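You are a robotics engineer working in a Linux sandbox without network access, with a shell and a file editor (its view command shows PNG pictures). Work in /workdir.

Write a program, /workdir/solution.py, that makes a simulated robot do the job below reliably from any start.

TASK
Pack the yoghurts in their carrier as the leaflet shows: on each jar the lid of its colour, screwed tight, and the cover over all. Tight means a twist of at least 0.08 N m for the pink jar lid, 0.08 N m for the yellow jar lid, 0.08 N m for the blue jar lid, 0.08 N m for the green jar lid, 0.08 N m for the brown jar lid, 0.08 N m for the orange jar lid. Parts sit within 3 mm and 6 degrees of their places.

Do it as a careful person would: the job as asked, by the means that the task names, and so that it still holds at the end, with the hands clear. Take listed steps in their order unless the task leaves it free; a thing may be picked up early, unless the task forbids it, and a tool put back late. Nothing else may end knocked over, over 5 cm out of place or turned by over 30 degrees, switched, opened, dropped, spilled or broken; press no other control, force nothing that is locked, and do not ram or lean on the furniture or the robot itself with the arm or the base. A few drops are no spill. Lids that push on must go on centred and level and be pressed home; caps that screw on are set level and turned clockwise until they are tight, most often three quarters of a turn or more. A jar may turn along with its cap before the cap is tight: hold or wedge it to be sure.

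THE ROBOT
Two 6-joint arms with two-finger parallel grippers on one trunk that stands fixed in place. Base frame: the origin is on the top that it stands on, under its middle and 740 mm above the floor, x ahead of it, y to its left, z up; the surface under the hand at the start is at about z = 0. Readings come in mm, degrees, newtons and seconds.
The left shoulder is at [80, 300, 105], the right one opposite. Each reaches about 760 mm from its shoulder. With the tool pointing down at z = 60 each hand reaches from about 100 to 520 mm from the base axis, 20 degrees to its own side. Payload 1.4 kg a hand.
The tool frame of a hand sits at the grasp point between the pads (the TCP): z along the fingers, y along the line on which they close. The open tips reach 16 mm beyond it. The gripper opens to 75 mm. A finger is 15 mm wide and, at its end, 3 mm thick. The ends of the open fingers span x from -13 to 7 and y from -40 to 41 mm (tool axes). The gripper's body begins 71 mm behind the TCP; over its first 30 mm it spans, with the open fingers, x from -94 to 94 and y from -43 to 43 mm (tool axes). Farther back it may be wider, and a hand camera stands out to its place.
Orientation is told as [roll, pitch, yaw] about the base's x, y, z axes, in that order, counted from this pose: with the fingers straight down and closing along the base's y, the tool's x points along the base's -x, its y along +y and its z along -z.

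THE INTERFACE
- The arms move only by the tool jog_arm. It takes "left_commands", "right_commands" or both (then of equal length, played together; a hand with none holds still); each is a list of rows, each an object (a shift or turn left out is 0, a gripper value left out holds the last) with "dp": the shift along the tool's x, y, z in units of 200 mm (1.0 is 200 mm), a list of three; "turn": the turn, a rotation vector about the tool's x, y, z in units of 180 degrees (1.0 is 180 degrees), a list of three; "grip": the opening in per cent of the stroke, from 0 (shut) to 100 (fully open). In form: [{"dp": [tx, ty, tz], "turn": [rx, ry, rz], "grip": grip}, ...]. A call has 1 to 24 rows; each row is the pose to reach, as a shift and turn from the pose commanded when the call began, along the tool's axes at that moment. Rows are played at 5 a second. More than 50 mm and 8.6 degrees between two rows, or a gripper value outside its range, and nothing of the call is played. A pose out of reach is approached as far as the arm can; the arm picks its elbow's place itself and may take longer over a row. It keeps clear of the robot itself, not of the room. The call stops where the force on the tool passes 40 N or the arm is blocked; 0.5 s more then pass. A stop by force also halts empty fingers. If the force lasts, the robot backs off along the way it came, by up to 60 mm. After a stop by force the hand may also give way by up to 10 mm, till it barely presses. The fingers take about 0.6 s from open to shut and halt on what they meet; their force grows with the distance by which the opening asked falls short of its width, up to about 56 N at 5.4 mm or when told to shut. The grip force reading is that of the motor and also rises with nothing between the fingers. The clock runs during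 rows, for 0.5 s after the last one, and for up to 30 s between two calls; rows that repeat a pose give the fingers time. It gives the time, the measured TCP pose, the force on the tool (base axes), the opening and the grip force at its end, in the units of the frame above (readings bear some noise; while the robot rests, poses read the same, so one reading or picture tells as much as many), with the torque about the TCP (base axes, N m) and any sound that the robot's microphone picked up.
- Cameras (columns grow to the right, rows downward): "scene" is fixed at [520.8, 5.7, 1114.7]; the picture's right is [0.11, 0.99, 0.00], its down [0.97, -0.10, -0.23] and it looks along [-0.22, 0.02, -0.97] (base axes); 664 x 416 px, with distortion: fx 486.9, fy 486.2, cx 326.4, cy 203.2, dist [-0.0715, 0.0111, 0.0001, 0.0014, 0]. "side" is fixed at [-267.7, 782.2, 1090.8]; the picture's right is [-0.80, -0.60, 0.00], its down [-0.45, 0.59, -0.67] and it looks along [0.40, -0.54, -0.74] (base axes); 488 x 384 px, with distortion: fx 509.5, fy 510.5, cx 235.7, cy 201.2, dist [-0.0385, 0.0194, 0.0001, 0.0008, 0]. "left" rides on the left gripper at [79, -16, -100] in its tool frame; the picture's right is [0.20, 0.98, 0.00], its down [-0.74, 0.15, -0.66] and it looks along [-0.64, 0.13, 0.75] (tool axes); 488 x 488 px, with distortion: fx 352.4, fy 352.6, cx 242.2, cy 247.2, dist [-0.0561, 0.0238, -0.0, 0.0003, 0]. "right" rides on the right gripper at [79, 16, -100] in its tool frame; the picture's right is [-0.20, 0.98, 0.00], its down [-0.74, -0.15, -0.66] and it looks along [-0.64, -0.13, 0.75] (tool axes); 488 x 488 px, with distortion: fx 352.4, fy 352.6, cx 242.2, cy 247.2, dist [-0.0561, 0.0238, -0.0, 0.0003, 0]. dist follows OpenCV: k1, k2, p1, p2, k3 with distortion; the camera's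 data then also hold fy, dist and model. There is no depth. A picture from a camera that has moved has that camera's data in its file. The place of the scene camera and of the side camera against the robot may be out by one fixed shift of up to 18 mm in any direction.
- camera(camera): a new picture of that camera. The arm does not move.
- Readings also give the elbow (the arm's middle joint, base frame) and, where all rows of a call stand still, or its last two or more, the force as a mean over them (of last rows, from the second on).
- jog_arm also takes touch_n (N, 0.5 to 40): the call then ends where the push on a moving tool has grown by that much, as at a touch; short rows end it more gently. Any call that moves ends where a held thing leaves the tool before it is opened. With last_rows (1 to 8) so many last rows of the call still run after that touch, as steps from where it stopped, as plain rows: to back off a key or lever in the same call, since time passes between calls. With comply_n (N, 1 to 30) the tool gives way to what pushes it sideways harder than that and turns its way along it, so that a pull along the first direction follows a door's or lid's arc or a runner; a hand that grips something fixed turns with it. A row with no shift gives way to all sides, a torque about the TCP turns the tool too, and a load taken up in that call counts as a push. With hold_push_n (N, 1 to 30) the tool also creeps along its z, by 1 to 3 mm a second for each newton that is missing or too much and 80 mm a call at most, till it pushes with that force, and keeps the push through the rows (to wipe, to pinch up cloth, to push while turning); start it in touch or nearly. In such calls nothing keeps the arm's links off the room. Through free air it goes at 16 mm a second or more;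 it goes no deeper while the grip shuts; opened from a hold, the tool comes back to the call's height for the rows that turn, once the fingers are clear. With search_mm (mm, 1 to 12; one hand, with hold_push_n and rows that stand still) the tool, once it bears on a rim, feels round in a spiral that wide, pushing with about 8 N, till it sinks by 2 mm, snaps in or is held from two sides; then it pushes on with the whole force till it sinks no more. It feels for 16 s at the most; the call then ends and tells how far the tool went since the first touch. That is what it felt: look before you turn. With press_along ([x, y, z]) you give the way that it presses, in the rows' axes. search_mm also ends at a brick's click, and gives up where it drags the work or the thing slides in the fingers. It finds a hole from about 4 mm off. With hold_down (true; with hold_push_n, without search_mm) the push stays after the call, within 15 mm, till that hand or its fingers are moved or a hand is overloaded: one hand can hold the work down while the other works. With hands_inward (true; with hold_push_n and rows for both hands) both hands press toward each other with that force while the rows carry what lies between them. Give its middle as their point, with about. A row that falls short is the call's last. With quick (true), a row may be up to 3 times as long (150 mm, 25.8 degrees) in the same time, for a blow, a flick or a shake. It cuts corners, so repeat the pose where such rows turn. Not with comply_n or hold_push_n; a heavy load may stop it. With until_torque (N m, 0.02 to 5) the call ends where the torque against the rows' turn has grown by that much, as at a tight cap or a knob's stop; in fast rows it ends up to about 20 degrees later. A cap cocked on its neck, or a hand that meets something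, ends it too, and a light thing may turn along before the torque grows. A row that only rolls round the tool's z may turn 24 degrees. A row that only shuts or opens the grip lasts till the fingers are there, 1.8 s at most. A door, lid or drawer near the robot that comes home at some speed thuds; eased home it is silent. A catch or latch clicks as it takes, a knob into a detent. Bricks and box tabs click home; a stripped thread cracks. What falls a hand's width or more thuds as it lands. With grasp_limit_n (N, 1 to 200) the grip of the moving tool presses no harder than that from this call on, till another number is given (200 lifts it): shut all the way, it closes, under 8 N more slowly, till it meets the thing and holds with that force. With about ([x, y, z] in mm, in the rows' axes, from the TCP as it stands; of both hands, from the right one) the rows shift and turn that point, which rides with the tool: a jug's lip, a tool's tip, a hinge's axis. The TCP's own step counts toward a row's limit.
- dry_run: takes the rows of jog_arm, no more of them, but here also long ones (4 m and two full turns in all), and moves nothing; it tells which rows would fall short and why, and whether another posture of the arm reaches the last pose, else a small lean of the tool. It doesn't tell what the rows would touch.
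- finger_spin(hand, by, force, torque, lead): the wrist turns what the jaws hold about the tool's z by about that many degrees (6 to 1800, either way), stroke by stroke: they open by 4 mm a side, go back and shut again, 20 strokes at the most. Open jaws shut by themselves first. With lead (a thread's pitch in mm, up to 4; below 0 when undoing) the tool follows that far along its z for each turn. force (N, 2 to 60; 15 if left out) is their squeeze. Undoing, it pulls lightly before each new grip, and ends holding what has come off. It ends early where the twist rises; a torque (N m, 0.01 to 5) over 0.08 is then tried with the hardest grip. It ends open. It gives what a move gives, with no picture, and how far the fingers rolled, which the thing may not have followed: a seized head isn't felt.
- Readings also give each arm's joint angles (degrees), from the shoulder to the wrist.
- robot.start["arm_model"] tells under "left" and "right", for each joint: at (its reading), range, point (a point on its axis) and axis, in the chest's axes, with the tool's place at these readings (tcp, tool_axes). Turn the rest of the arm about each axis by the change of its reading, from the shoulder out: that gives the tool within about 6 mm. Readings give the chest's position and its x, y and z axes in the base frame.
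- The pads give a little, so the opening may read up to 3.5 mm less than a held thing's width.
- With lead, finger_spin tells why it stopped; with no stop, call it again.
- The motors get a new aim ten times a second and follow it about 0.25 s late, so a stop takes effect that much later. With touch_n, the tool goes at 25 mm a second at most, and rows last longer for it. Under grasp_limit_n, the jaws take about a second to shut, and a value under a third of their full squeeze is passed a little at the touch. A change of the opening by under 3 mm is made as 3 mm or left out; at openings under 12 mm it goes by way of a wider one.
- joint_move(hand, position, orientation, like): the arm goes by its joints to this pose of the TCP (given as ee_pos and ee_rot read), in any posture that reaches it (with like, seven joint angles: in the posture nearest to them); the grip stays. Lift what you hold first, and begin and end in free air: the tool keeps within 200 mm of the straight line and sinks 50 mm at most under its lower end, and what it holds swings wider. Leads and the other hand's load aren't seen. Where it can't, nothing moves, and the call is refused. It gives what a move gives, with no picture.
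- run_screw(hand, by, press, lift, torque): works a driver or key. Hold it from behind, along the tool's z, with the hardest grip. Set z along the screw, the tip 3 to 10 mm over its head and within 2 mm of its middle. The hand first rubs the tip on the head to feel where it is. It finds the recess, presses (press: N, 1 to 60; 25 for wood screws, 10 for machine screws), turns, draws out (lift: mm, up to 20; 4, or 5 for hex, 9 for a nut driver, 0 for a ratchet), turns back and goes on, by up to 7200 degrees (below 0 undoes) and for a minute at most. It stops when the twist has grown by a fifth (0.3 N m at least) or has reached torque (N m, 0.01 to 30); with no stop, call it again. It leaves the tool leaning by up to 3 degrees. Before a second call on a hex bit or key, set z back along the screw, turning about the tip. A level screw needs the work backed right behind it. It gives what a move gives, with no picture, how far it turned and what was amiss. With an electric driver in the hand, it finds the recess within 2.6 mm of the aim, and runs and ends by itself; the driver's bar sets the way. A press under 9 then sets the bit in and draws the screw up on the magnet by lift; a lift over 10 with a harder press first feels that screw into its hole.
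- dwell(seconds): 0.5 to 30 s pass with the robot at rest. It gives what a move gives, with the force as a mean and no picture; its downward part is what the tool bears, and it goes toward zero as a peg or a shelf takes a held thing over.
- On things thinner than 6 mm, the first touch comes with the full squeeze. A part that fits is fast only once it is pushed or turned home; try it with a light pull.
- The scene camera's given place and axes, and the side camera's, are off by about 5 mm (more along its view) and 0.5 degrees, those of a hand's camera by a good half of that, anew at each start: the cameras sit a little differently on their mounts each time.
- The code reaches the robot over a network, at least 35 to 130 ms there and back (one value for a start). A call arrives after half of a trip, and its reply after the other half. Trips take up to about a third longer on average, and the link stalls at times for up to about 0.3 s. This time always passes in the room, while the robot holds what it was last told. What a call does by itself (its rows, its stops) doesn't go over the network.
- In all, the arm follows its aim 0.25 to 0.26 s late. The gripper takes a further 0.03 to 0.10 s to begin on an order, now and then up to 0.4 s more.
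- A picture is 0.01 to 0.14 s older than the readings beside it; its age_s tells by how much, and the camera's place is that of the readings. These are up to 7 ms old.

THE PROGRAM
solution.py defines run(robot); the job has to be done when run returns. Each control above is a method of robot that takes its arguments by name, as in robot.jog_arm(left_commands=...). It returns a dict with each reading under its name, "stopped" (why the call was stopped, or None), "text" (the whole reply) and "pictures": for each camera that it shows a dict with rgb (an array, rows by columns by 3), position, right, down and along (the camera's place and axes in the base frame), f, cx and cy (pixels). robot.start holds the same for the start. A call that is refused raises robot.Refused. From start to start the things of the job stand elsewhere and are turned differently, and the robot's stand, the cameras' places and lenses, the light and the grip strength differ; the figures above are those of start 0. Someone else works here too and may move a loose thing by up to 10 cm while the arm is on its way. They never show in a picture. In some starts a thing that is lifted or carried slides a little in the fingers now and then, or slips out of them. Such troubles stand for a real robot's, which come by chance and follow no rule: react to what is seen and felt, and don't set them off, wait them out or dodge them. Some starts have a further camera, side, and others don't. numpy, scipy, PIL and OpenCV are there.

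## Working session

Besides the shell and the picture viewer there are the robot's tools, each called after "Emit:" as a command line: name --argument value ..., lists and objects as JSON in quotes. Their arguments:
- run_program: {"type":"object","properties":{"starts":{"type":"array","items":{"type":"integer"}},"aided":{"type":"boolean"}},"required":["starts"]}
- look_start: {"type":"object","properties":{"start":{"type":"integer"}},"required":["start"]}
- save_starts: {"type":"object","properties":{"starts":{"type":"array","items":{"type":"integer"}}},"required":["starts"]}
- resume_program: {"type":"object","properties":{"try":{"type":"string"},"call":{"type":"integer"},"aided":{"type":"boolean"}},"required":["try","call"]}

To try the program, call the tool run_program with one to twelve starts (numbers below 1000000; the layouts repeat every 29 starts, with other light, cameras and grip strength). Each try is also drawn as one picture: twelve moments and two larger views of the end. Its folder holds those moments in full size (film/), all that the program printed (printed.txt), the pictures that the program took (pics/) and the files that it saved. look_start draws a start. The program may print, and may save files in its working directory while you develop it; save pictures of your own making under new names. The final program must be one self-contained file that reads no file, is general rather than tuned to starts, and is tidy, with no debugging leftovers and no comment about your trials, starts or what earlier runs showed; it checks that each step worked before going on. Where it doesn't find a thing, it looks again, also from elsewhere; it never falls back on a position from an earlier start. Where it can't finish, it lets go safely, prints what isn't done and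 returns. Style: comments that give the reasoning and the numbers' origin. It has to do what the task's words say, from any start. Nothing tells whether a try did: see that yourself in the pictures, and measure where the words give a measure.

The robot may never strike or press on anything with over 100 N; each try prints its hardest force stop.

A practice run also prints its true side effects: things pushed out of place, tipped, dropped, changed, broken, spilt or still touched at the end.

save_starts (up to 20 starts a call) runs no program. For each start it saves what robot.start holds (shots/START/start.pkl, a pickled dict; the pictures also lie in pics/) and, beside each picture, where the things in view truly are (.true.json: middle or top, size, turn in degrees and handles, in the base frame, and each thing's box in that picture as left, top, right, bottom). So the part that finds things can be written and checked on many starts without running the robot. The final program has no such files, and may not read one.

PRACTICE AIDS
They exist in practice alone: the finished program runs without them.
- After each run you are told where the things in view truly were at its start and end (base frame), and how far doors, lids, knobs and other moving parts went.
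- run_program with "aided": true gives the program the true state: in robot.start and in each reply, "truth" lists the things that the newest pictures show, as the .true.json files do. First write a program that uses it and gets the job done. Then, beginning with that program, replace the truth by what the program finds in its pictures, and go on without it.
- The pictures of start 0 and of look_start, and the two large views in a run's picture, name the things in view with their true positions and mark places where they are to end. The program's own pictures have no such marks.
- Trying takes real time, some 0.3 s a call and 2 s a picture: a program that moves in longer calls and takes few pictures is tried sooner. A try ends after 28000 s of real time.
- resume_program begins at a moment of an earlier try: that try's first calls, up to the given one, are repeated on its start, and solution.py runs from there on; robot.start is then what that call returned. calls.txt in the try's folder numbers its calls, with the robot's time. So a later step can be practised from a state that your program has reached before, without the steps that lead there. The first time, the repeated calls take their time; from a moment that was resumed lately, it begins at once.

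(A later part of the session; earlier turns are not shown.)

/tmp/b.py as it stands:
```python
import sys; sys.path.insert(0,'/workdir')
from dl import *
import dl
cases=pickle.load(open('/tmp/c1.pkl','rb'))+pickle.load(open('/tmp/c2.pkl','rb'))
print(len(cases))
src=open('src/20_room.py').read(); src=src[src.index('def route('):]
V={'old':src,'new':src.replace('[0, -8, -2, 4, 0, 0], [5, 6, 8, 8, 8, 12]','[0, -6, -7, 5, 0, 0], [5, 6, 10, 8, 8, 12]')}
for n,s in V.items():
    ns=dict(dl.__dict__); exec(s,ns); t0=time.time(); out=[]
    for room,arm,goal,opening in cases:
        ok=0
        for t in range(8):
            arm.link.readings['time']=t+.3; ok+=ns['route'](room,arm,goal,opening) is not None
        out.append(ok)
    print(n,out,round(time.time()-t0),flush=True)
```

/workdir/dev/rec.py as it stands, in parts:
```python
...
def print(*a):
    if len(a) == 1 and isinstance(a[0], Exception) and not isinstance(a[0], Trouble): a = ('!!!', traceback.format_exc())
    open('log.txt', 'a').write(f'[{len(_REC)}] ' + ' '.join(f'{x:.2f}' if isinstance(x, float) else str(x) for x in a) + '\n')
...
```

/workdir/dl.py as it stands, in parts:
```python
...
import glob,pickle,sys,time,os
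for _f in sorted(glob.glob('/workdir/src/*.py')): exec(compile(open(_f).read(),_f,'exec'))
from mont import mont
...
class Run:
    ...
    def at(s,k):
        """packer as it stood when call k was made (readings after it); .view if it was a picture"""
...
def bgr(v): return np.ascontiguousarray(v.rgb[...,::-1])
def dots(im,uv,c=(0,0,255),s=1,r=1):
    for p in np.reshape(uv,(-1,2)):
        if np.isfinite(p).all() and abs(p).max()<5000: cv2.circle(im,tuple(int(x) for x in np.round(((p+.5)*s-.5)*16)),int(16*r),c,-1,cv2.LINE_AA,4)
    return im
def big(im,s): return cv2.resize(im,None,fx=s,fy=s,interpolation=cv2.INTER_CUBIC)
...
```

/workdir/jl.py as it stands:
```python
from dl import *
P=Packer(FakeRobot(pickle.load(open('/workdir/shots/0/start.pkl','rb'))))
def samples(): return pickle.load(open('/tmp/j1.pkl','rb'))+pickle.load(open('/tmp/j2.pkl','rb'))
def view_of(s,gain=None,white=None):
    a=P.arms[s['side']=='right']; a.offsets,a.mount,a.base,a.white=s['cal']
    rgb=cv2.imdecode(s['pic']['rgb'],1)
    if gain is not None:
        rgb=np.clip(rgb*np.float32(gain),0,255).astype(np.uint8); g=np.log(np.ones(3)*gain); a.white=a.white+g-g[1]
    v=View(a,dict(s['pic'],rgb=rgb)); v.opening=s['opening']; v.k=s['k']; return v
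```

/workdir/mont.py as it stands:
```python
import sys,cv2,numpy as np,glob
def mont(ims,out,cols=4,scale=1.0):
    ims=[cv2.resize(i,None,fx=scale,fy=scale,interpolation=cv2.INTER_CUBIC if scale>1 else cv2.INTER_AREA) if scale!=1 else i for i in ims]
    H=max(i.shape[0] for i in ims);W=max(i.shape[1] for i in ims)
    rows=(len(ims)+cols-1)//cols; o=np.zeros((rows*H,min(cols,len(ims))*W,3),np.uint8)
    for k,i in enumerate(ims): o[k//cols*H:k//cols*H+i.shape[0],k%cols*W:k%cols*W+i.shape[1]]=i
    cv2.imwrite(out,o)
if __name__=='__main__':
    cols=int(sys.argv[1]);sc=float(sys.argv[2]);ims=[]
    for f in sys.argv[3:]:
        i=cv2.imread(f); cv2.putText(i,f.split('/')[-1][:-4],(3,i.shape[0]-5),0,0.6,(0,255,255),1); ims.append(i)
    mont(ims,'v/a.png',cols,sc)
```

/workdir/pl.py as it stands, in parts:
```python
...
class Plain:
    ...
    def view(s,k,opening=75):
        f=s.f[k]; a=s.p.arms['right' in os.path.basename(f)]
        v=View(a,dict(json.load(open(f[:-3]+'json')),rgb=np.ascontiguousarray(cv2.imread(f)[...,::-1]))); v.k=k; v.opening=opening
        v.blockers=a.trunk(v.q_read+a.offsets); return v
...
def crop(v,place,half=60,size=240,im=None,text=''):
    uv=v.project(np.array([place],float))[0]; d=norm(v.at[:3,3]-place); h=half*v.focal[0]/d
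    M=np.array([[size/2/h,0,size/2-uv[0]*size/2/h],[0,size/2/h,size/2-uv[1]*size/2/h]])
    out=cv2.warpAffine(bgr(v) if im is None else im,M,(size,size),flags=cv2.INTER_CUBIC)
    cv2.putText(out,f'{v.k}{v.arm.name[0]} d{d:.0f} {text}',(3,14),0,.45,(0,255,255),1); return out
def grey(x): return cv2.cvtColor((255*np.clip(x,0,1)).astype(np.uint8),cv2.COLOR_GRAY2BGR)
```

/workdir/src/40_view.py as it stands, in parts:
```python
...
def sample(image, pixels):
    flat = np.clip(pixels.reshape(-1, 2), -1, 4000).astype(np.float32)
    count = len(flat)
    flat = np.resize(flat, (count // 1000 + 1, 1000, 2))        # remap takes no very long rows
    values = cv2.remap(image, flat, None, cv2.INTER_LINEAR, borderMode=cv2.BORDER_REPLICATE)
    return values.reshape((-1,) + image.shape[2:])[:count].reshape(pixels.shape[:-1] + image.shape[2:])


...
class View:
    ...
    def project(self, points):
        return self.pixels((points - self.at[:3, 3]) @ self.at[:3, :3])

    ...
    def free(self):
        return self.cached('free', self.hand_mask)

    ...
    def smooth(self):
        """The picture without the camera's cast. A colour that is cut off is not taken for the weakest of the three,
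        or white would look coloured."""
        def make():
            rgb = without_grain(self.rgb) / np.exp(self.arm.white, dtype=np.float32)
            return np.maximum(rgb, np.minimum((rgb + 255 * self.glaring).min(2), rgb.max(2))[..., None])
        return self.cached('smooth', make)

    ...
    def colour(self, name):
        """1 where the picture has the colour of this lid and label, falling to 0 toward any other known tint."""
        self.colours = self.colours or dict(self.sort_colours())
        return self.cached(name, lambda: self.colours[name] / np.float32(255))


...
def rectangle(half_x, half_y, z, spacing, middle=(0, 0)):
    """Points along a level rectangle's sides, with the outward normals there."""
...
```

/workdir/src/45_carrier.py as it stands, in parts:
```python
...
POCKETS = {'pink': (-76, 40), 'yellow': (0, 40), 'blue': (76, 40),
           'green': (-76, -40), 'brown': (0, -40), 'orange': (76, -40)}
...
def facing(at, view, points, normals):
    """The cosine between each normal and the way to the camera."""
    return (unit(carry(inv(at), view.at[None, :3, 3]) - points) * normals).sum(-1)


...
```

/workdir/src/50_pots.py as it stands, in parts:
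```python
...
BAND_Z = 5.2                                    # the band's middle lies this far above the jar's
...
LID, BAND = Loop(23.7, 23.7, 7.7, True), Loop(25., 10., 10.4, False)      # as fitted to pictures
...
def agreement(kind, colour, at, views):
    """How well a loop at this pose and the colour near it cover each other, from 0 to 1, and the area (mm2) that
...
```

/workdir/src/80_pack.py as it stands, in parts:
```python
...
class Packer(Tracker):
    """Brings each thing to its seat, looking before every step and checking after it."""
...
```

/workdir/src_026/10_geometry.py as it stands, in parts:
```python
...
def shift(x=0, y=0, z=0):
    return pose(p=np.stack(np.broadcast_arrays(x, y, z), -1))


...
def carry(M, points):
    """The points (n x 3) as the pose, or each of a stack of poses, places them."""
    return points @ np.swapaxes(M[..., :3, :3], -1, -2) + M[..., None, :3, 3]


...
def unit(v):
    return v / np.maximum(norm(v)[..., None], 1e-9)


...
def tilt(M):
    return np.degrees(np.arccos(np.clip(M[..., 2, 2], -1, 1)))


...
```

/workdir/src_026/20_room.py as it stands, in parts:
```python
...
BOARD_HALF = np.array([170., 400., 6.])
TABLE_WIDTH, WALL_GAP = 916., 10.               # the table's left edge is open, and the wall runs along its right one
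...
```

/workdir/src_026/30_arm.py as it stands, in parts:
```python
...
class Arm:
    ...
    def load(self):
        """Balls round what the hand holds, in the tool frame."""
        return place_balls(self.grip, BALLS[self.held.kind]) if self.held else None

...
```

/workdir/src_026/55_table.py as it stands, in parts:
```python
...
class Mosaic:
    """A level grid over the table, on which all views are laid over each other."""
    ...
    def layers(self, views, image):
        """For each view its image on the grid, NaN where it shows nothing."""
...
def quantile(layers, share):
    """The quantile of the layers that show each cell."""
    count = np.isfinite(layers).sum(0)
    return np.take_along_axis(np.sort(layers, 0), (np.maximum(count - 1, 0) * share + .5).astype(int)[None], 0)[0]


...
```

```bash
cd /workdir; rm runs/026_*/cal.pkl; cat > x19.py <<'E'
from pl import *
for d in sorted(glob.glob('runs/026_*')):
    r=Plain(os.path.basename(d)); print(d,[a.white for a in r.p.arms],r.p.room.board[:3,3],r.p.room.right_edge,flush=True)
r=Plain('026_start299'); ims=[]
def allc(v):
    im=np.zeros((488,488,3))
    for c,b in dict(pink=(200,120,255),yellow=(0,255,255),blue=(255,80,0),green=(0,200,0),brown=(40,70,120),orange=(0,130,255)).items(): im+=v.colour(c)[...,None]*np.array(b)*v.free[...,None]
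    return np.clip(im,0,255).astype(np.uint8)
def row(v): return [cv2.resize(x,(266,266),interpolation=cv2.INTER_AREA) for x in (bgr(v),np.clip(v.smooth[...,::-1]*.85,0,255).astype(np.uint8),allc(v))]
for k in 4,29,48,59,1340,1401: ims+=row(r.view(k))
r=Plain('026_start313')
for k in 443,449,466,535,700,753: ims+=row(r.view(k))
mont(ims,'m253.png',6)
E
python3 x19.py
```

```text
runs/026_start290 [array([ 0.02,  0.  , -0.07]), array([ 0.02,  0.  , -0.06])] [363.25  29.06   6.  ] -434.0
runs/026_start291 [array([ 0.04,  0.  , -0.07]), array([ 0.  ,  0.  , -0.03])] [368.  25.   6.] -434.0
runs/026_start296 [array([ 0.03,  0.  , -0.1 ]), array([ 0.01,  0.  , -0.07])] [350.07  36.55   6.  ] -434.0
runs/026_start297 [array([ 0.07,  0.  , -0.08]), array([-0.02,  0.  , -0.03])] [345.81  46.43   6.  ] -434.0
runs/026_start299 [array([ 0.08,  0.  , -0.15]), array([-0.79,  0.  ,  0.27])] [385.86  42.35   6.  ] -436.0
runs/026_start305 [array([ 0.21,  0.  , -0.19]), array([ 0.01,  0.  , -0.08])] [371.25  28.99   6.  ] -432.0
runs/026_start307 [array([-0.01,  0.  , -0.05]), array([-0.01,  0.  , -0.06])] [370.19  22.     6.  ] -436.0
runs/026_start313 [array([ 0.  ,  0.  , -0.06]), array([ 0.04,  0.  , -0.11])] [316.78 -25.54   6.  ] -484.0
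runs/026_start315 [array([ 0.07,  0.  , -0.09]), array([-0.01,  0.  , -0.04])] [370.58  32.99   6.  ] -436.0
runs/026_start317 [array([ 0.  ,  0.  , -0.06]), array([ 0.06,  0.  , -0.07])] [378.18  47.15   6.  ] -434.0
```

View /workdir/m253.png

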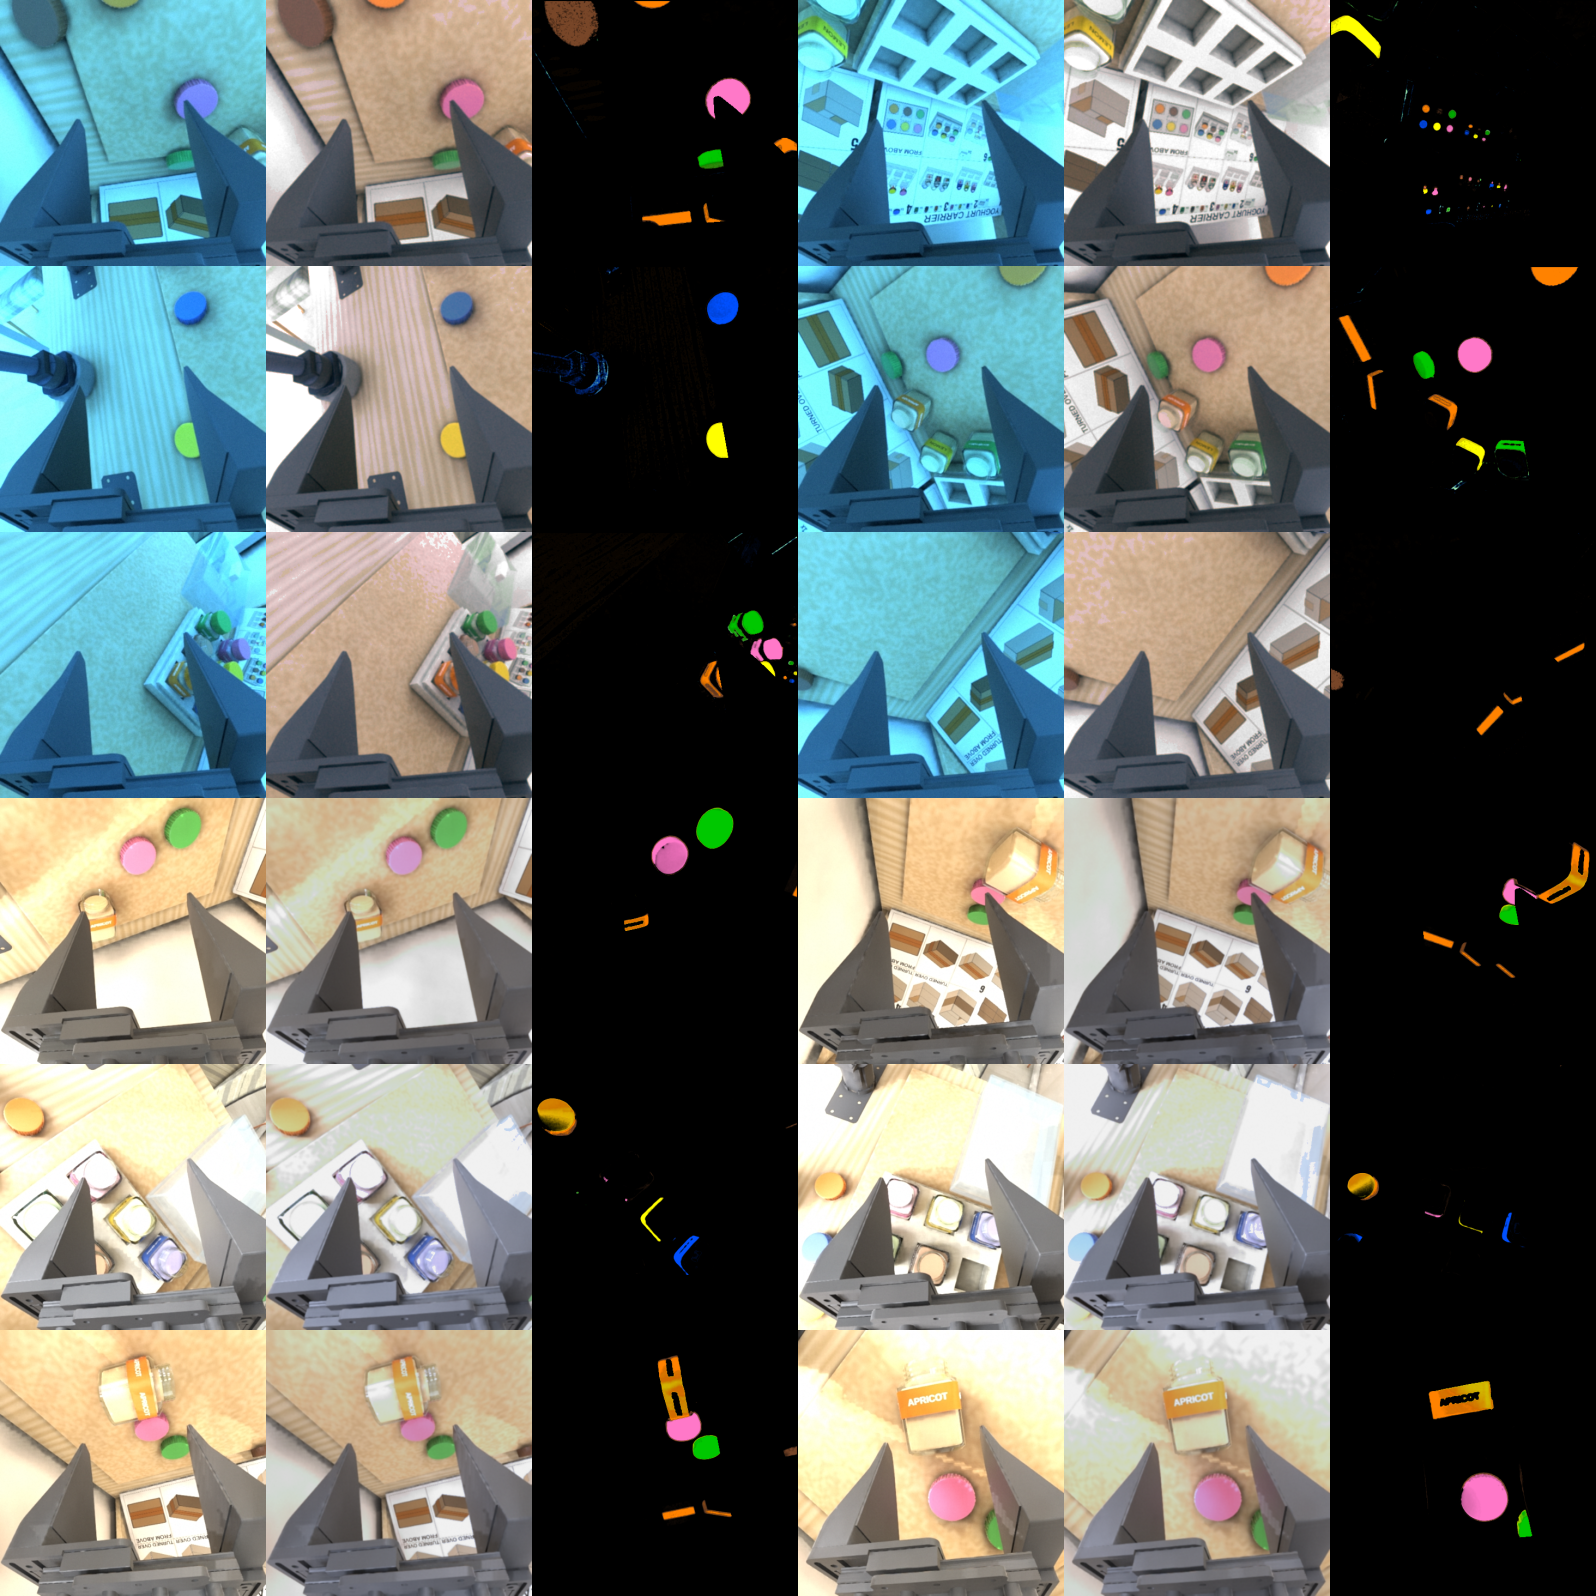

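```bash
cd /workdir; cat > x20.py <<'E'
from pl import *
r=Plain(sys.argv[1]); print(r.p.carrier.at[:3,3],[(a.offsets,a.base) for a in r.p.arms]); print(r.ks[:45])
views=[r.view(k) for k in r.ks[2:30]]
m=Mosaic(0,2.5); ims=[]
L=quantile(m.layers(views,lambda v:v.lightness),.5); B=quantile(m.layers(views,lambda v:v.blueness),.3)
for im in grey(np.nan_to_num((L-4)/1.7)),grey(np.nan_to_num((B+.7)/.8)):
    im=big(im,2)
    def px(P): return (np.array(P)[...,1::-1]-m.corner[::-1])/2.5
    dots(im,px(carry(r.p.room.board,rectangle(*BOARD_HALF,8)[0])),s=2); dots(im,px([(x,r.p.room.right_edge+d,0) for x in range(60,600,10) for d in (0,TABLE_WIDTH)]),(255,0,0),s=2)
    ims.append(im)
mont(ims,sys.argv[2],1)
E
python3 x20.py 026_start313 m254.png; python3 - <<'E'
import json
for s in 23,1009,1038:
    print(s,[ (t['name'],t['centre']) for t in json.load(open(f'/workdir/shots/{s}/pics/000_scene.true.json')) if 'carrier' in t['name'] or 'board' in t['name']] if isinstance(json.load(open(f'/workdir/shots/{s}/pics/000_scene.true.json')),list) else json.load(open(f'/workdir/shots/{s}/pics/000_scene.true.json')).keys())
E
```

```text
[308.47  35.54  30.2 ] [(array([ 0.59,  0.43,  0.49,  0.6 , -1.94, -0.  ]), array([ 62.26, 301.21, 107.18])), (array([-0.03,  0.86,  0.08,  2.1 , -0.48,  0.49]), array([  65.85, -300.  ,  106.93]))]
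[1, 4, 10, 13, 15, 18, 20, 22, 25, 29, 32, 34, 37, 39, 42, 45, 47, 49, 52, 56, 58, 60, 63, 68, 71, 73, 76, 78, 81, 83, 85, 87, 91, 95, 97, 99, 103, 106, 109, 111, 114, 117, 120, 126, 129]
23 dict_keys(['time_s', 'things'])
1009 dict_keys(['time_s', 'things'])
1038 dict_keys(['time_s', 'things'])
```

View /workdir/m254.png

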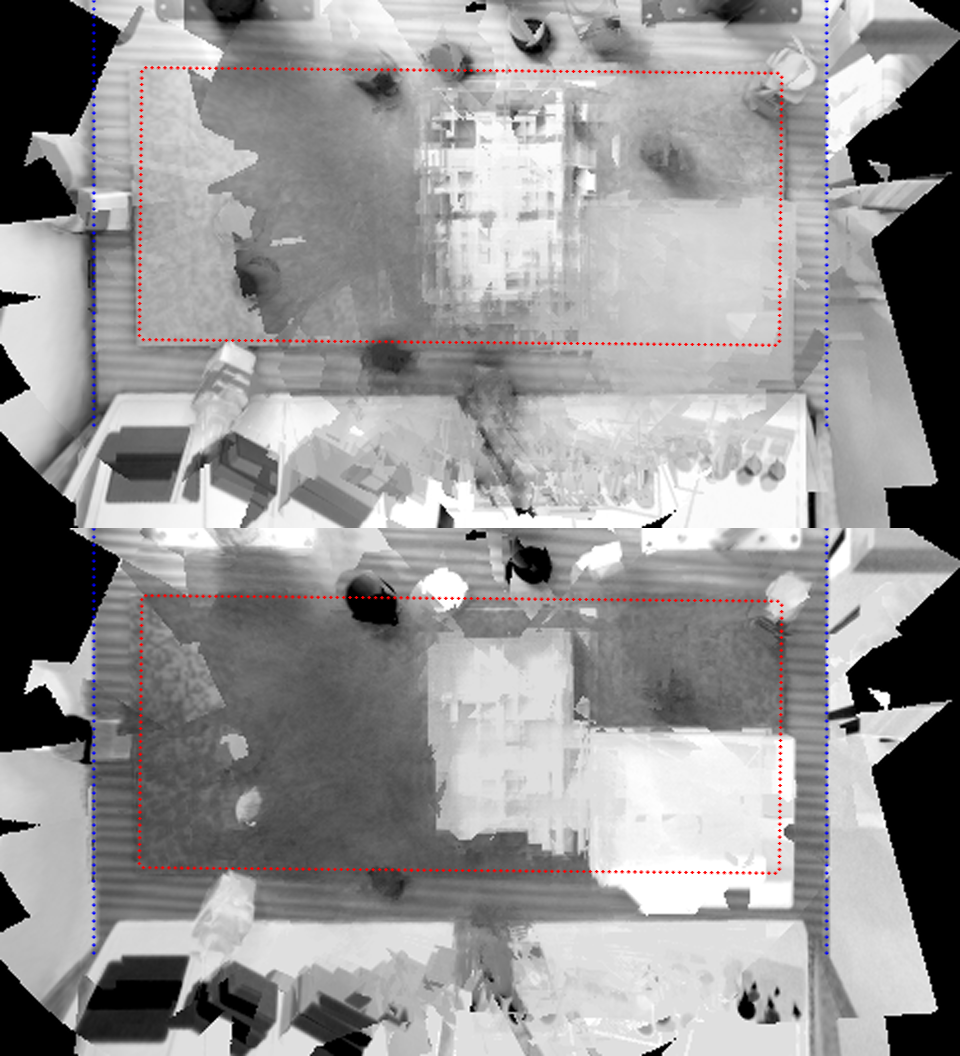

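```bash
cd /workdir; sed -i "s#glob.glob('/workdir/src/\*.py')#glob.glob(os.environ.get('SRC','/workdir/src')+'/*.py')#" dl.py; cat > x21.py <<'E'
from jl import *
S=samples()[::5]; R={}
old='SRC' in os.environ
for s in S:
    band=s['at']@shift(z=BAND_Z)
    for name,g in (('1',1),('1.6',1.6),('2',2.),('cyan',np.array([.65,1.45,1.9])),('red',np.array([1.8,1.1,.7]))):
        v=view_of(s,g)
        R.setdefault((name,s['colour']),[]).append(agreement('jar',s['colour'],band,[v])[0])
for n in '1','1.6','2','cyan','red': print(n,*[f'{c} {np.percentile(R[n,c],[10,50])}' for c in POCKETS])
E
(SRC=/workdir/src_026 python3 x21.py > /tmp/old.txt 2>&1 &); python3 x21.py; sleep 3; cat /tmp/old.txt
cat > x22.py <<'E'
import cv2,numpy as np
np.set_printoptions(precision=2,suppress=True)
rows=[]
for s in range(1000,1100):
    for side in 'left','right':
        im=cv2.imread(f'shots/{s}/pics/000_{side}.png')[...,::-1].astype(np.float32)
        f=np.median(im[400:480:2,20:470:2].reshape(-1,3),0)
        g=im[330:400,20:90,1]; noise=np.median(abs(g-cv2.GaussianBlur(g,(0,0),2)))*1.48
        e=cv2.GaussianBlur(im[:,:,1],(0,0),.6); gr=np.hypot(*np.gradient(e)); e2=cv2.GaussianBlur(im[:,:,1],(0,0),2.5); gr2=np.hypot(*np.gradient(e2))
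        rows.append((s,side[0],f[1],np.log(f[0]/f[1]),np.log(f[2]/f[1]),noise/f[1],np.percentile(gr,99.5)/np.percentile(gr2,99.5),(im.max(2)>250).mean()))
for k,n in (2,'level'),(3,'r'),(4,'b'),(5,'noise'),(6,'sharp'),(7,'clip'):
    o=sorted(rows,key=lambda r:r[k]); print(n,'median',round(float(o[100][k]),3),'low',[(r[0],r[1],round(float(r[k]),2)) for r in o[:5]],'high',[(r[0],r[1],round(float(r[k]),2)) for r in o[-6:]])
E
python3 x22.py
```

```text
1 pink [0.01 0.85] yellow [0.76 0.8 ] blue [0.79 0.86] green [0.77 0.85] brown [0.7  0.89] orange [0.6  0.87]
1.6 pink [0.02 0.78] yellow [0.76 0.8 ] blue [0.8  0.86] green [0.77 0.84] brown [0.61 0.88] orange [0.2  0.84]
2 pink [0.  0.3] yellow [0.75 0.79] blue [0.79 0.86] green [0.74 0.84] brown [0.41 0.87] orange [0.03 0.65]
cyan pink [0.01 0.85] yellow [0.75 0.79] blue [0.8  0.87] green [0.77 0.84] brown [0.7  0.88] orange [0.61 0.87]
red pink [0.01 0.68] yellow [0.68 0.79] blue [0.79 0.86] green [0.77 0.84] brown [0.6  0.88] orange [0.17 0.84]
1 pink [0.01 0.85] yellow [0.76 0.8 ] blue [0.79 0.86] green [0.77 0.85] brown [0.7  0.87] orange [0.6  0.87]
1.6 pink [0.01 0.75] yellow [0.76 0.8 ] blue [0.81 0.87] green [0.76 0.85] brown [0.6  0.87] orange [0.17 0.82]
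2 pink [0.   0.29] yellow [0.74 0.79] blue [0.68 0.78] green [0.71 0.85] brown [0.39 0.87] orange [0.02 0.45]
cyan pink [0.01 0.83] yellow [0.71 0.79] blue [0.74 0.83] green [0.78 0.85] brown [0.63 0.79] orange [0.51 0.82]
red pink [0.   0.58] yellow [0.59 0.76] blue [0.69 0.79] green [0.57 0.76] brown [0.41 0.84] orange [0.05 0.66]
level median 67.0 low [(1078, 'l', 35.0), (1031, 'l', 42.0), (1013, 'r', 46.0), (1061, 'r', 46.0), (1026, 'l', 47.0)] high [(1001, 'l', 85.0), (1047, 'l', 85.0), (1009, 'r', 86.0), (1040, 'r', 87.0), (1009, 'l', 92.0), (1079, 'r', 93.0)]
r median 0.013 low [(1061, 'l', -0.1), (1087, 'l', -0.09), (1027, 'l', -0.09), (1076, 'l', -0.09), (1084, 'l', -0.09)] high [(1048, 'r', 0.09), (1026, 'r', 0.09), (1050, 'l', 0.09), (1006, 'r', 0.1), (1025, 'r', 0.11), (1085, 'r', 0.11)]
b median 0.013 low [(1023, 'r', -0.14), (1011, 'r', -0.13), (1097, 'r', -0.13), (1034, 'r', -0.12), (1091, 'r', -0.12)] high [(1061, 'l', 0.11), (1076, 'l', 0.11), (1017, 'l', 0.11), (1001, 'l', 0.12), (1024, 'l', 0.13), (1013, 'l', 0.15)]
noise median 0.022 low [(1009, 'r', 0.01), (1094, 'l', 0.01), (1034, 'l', 0.01), (1029, 'r', 0.01), (1090, 'r', 0.01)] high [(1064, 'r', 0.04), (1026, 'l', 0.04), (1071, 'r', 0.04), (1003, 'l', 0.05), (1013, 'r', 0.05), (1078, 'l', 0.07)]
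sharp median 2.342 low [(1022, 'l', 1.85), (1066, 'l', 1.86), (1010, 'r', 1.9), (1013, 'l', 1.92), (1050, 'l', 1.92)] high [(1049, 'r', 2.78), (1097, 'r', 2.81), (1007, 'r', 2.82), (1046, 'r', 2.84), (1065, 'r', 2.92), (1011, 'r', 2.93)]
clip median 0.0 low [(1000, 'l', 0.0), (1000, 'r', 0.0), (1001, 'r', 0.0), (1002, 'l', 0.0), (1003, 'l', 0.0)] high [(1009, 'r', 0.01), (1050, 'l', 0.02), (1001, 'l', 0.02), (1076, 'r', 0.02), (1067, 'r', 0.03), (1009, 'l', 0.04)]
```

```bash
cd /workdir; cat > x23.py <<'E'
from jl import *
from pl import crop,grey
S=samples()[::5]; ims=[]; ims2=[]
for s in S:
    if s['colour'] not in ('pink','orange'): continue
    band=s['at']@shift(z=BAND_Z); v=view_of(s,1); a=agreement('jar',s['colour'],band,[v])[0]
    if a<.5 and len(ims)<24: ims+=[crop(v,band[:3,3],size=200,text=s['run'][-3:]),crop(v,band[:3,3],size=200,im=grey(v.colour(s['colour'])))]
    v=view_of(s,1.9); b=agreement('jar',s['colour'],band,[v])[0]
    if a>.7 and b<.5 and len(ims2)<24:
        ims2+=[crop(v,band[:3,3],size=200,text=s['run'][-3:]),crop(v,band[:3,3],size=200,im=grey(v.colour(s['colour'])))]
        px=v.project(carry(band,BAND.points)); m=facing(band,v,BAND.points,unit(BAND.areas))>.4; print(s['run'],s['k'],np.median(sample(v.rgb,px[m]),0),np.median(sample(v.tint,px[m]),0))
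mont(ims+ims2,'m255.png',8)
E
python3 x23.py
```

```text
024_start100 87 [255.  204.5 255. ] [0.22 0.26]
024_start100 126 [255. 243. 255.] [0.03 0.06]
024_start100 136 [nan nan nan] [nan nan]
024_start100 202 [255. 223. 255.] [0.14 0.18]
024_start101 84 [255.  190.5 255. ] [0.24 0.4 ]
024_start106 331 [255.  197.5  54.5] [ 0.23 -1.17]
024_start109 416 [255. 213.  81.] [ 0.13 -0.88]
024_start115 84 [255. 202. 255.] [0.21 0.29]
024_start115 101 [255.  206.5  77. ] [ 0.21 -0.85]
/024_start89 340 [255.  215.5  72.5] [ 0.17 -1.03]
/024_start90 87 [255.  196.5 255. ] [0.26 0.32]
/024_start90 250 [255. 255. 103.] [-0.01 -0.82]
numpy/_core/fromnumeric.py:3860: RuntimeWarning: Mean of empty slice.
  return _methods._mean(a, axis=axis, dtype=dtype,
numpy/_core/_methods.py:136: RuntimeWarning: invalid value encountered in divide
  ret = um.true_divide(
```

View /workdir/m255.png

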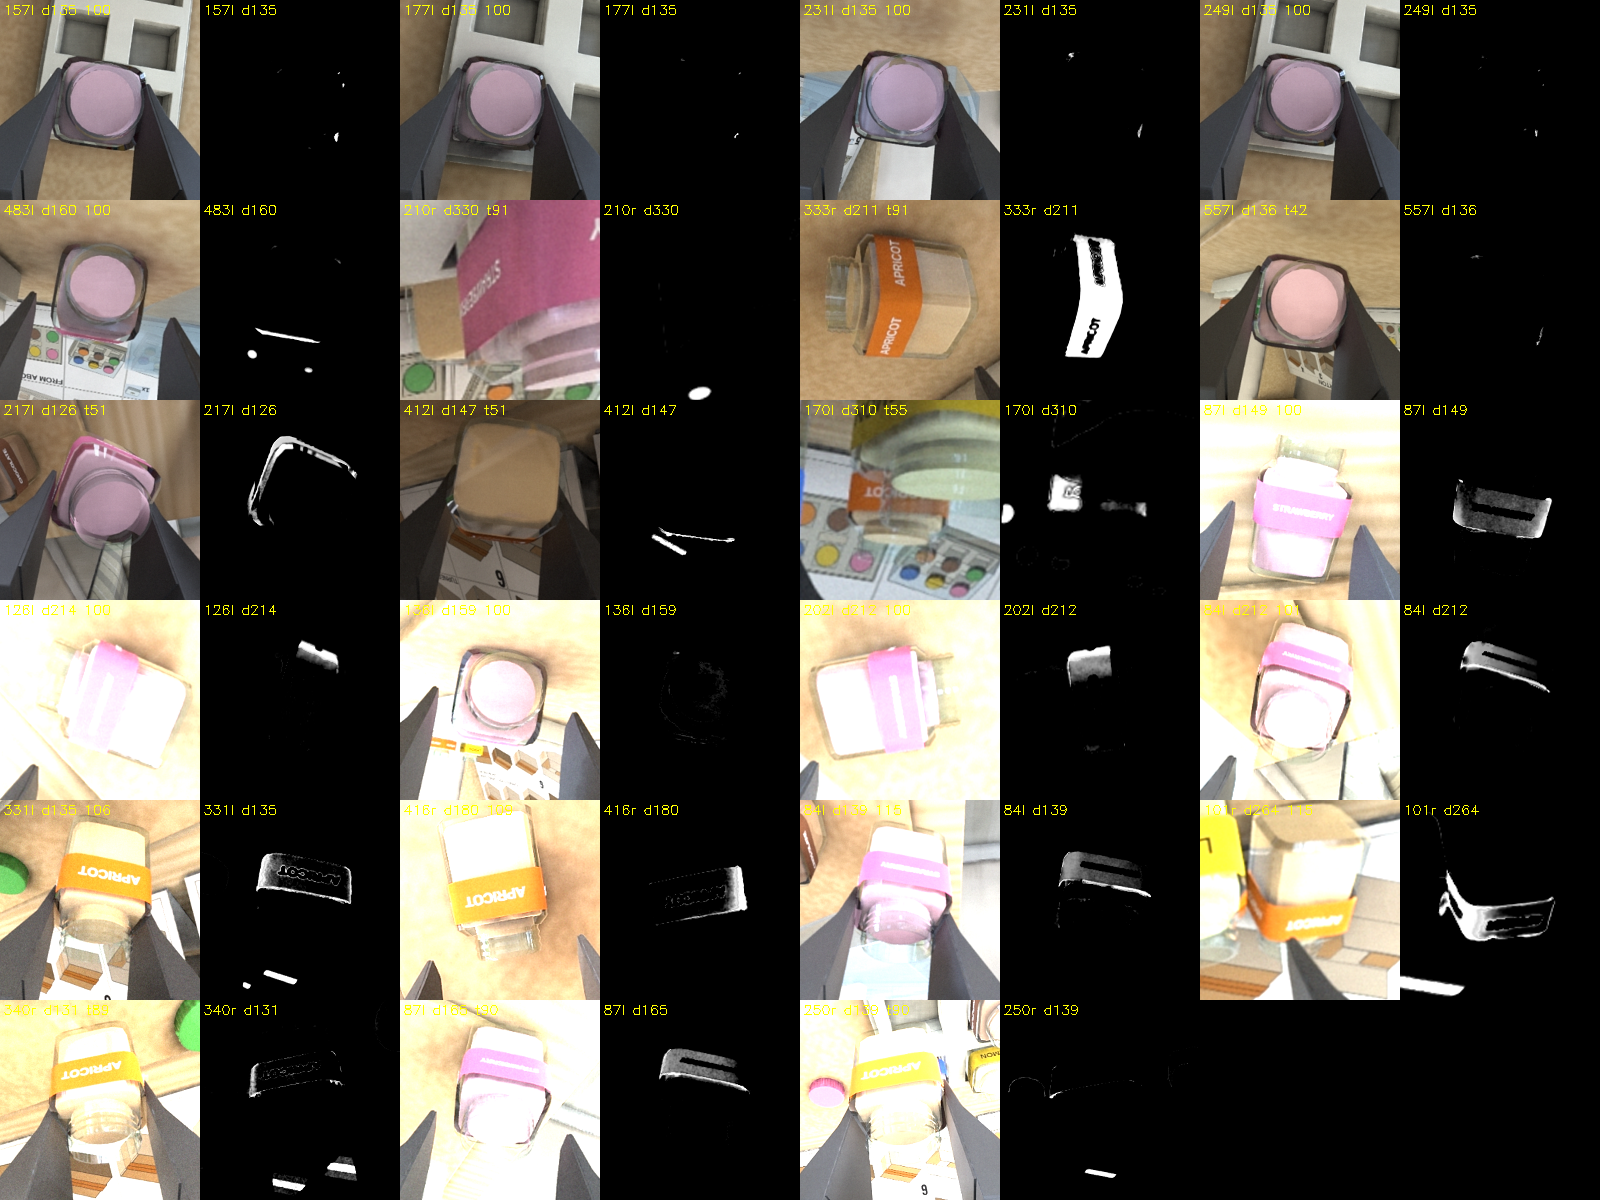

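```bash
cd /workdir; awk 'length>120{print FILENAME": "FNR}' src/*.py; cat build.sh; ./build.sh; timeout 500 python3 mock.py 2 2>&1 | tail -5; sed -i 's/^_MAXCALLS, _MAXREAL = .*/_MAXCALLS, _MAXREAL = 1600, 4500/' dev/rec.py; cat >> dev/rec.py <<'E'
_wm = Packer.weigh_mouth
def _rec_wm(self, jar, at, views):
    e = jar.evidence; r = _wm(self, jar, at, views)
    if r is not at or jar.evidence < .1: print('mouth', jar.name, f'{e:.2f} -> {jar.evidence:.2f}', 'flipped' if r is not at else '', f'tilt {tilt(r):.0f}')
    return r
Packer.weigh_mouth = _rec_wm
E
./build.sh dev/rec.py; python3 -c "import solution"
```

```text
#!/bin/bash
# usage: build.sh            -> the plain program;  build.sh dev/a.py dev/b.py -> with practice hooks appended
cd /workdir; cat src/*.py "$@" > solution.py; python3 -m py_compile solution.py && wc -l solution.py
2735 solution.py
2 pi:l0 ye:r15 bl:r15 gr:r90~15>(302,-180,t90)r45 br:l45>(252,220,t0)l0 or:r15 pi:l40 ye:r20 bl:r50>(265,-192,t0)r20 gr:l30 br:r20 or:r0>(228,-205,t0)r10 C:l24 | 25s
2833 solution.py
```

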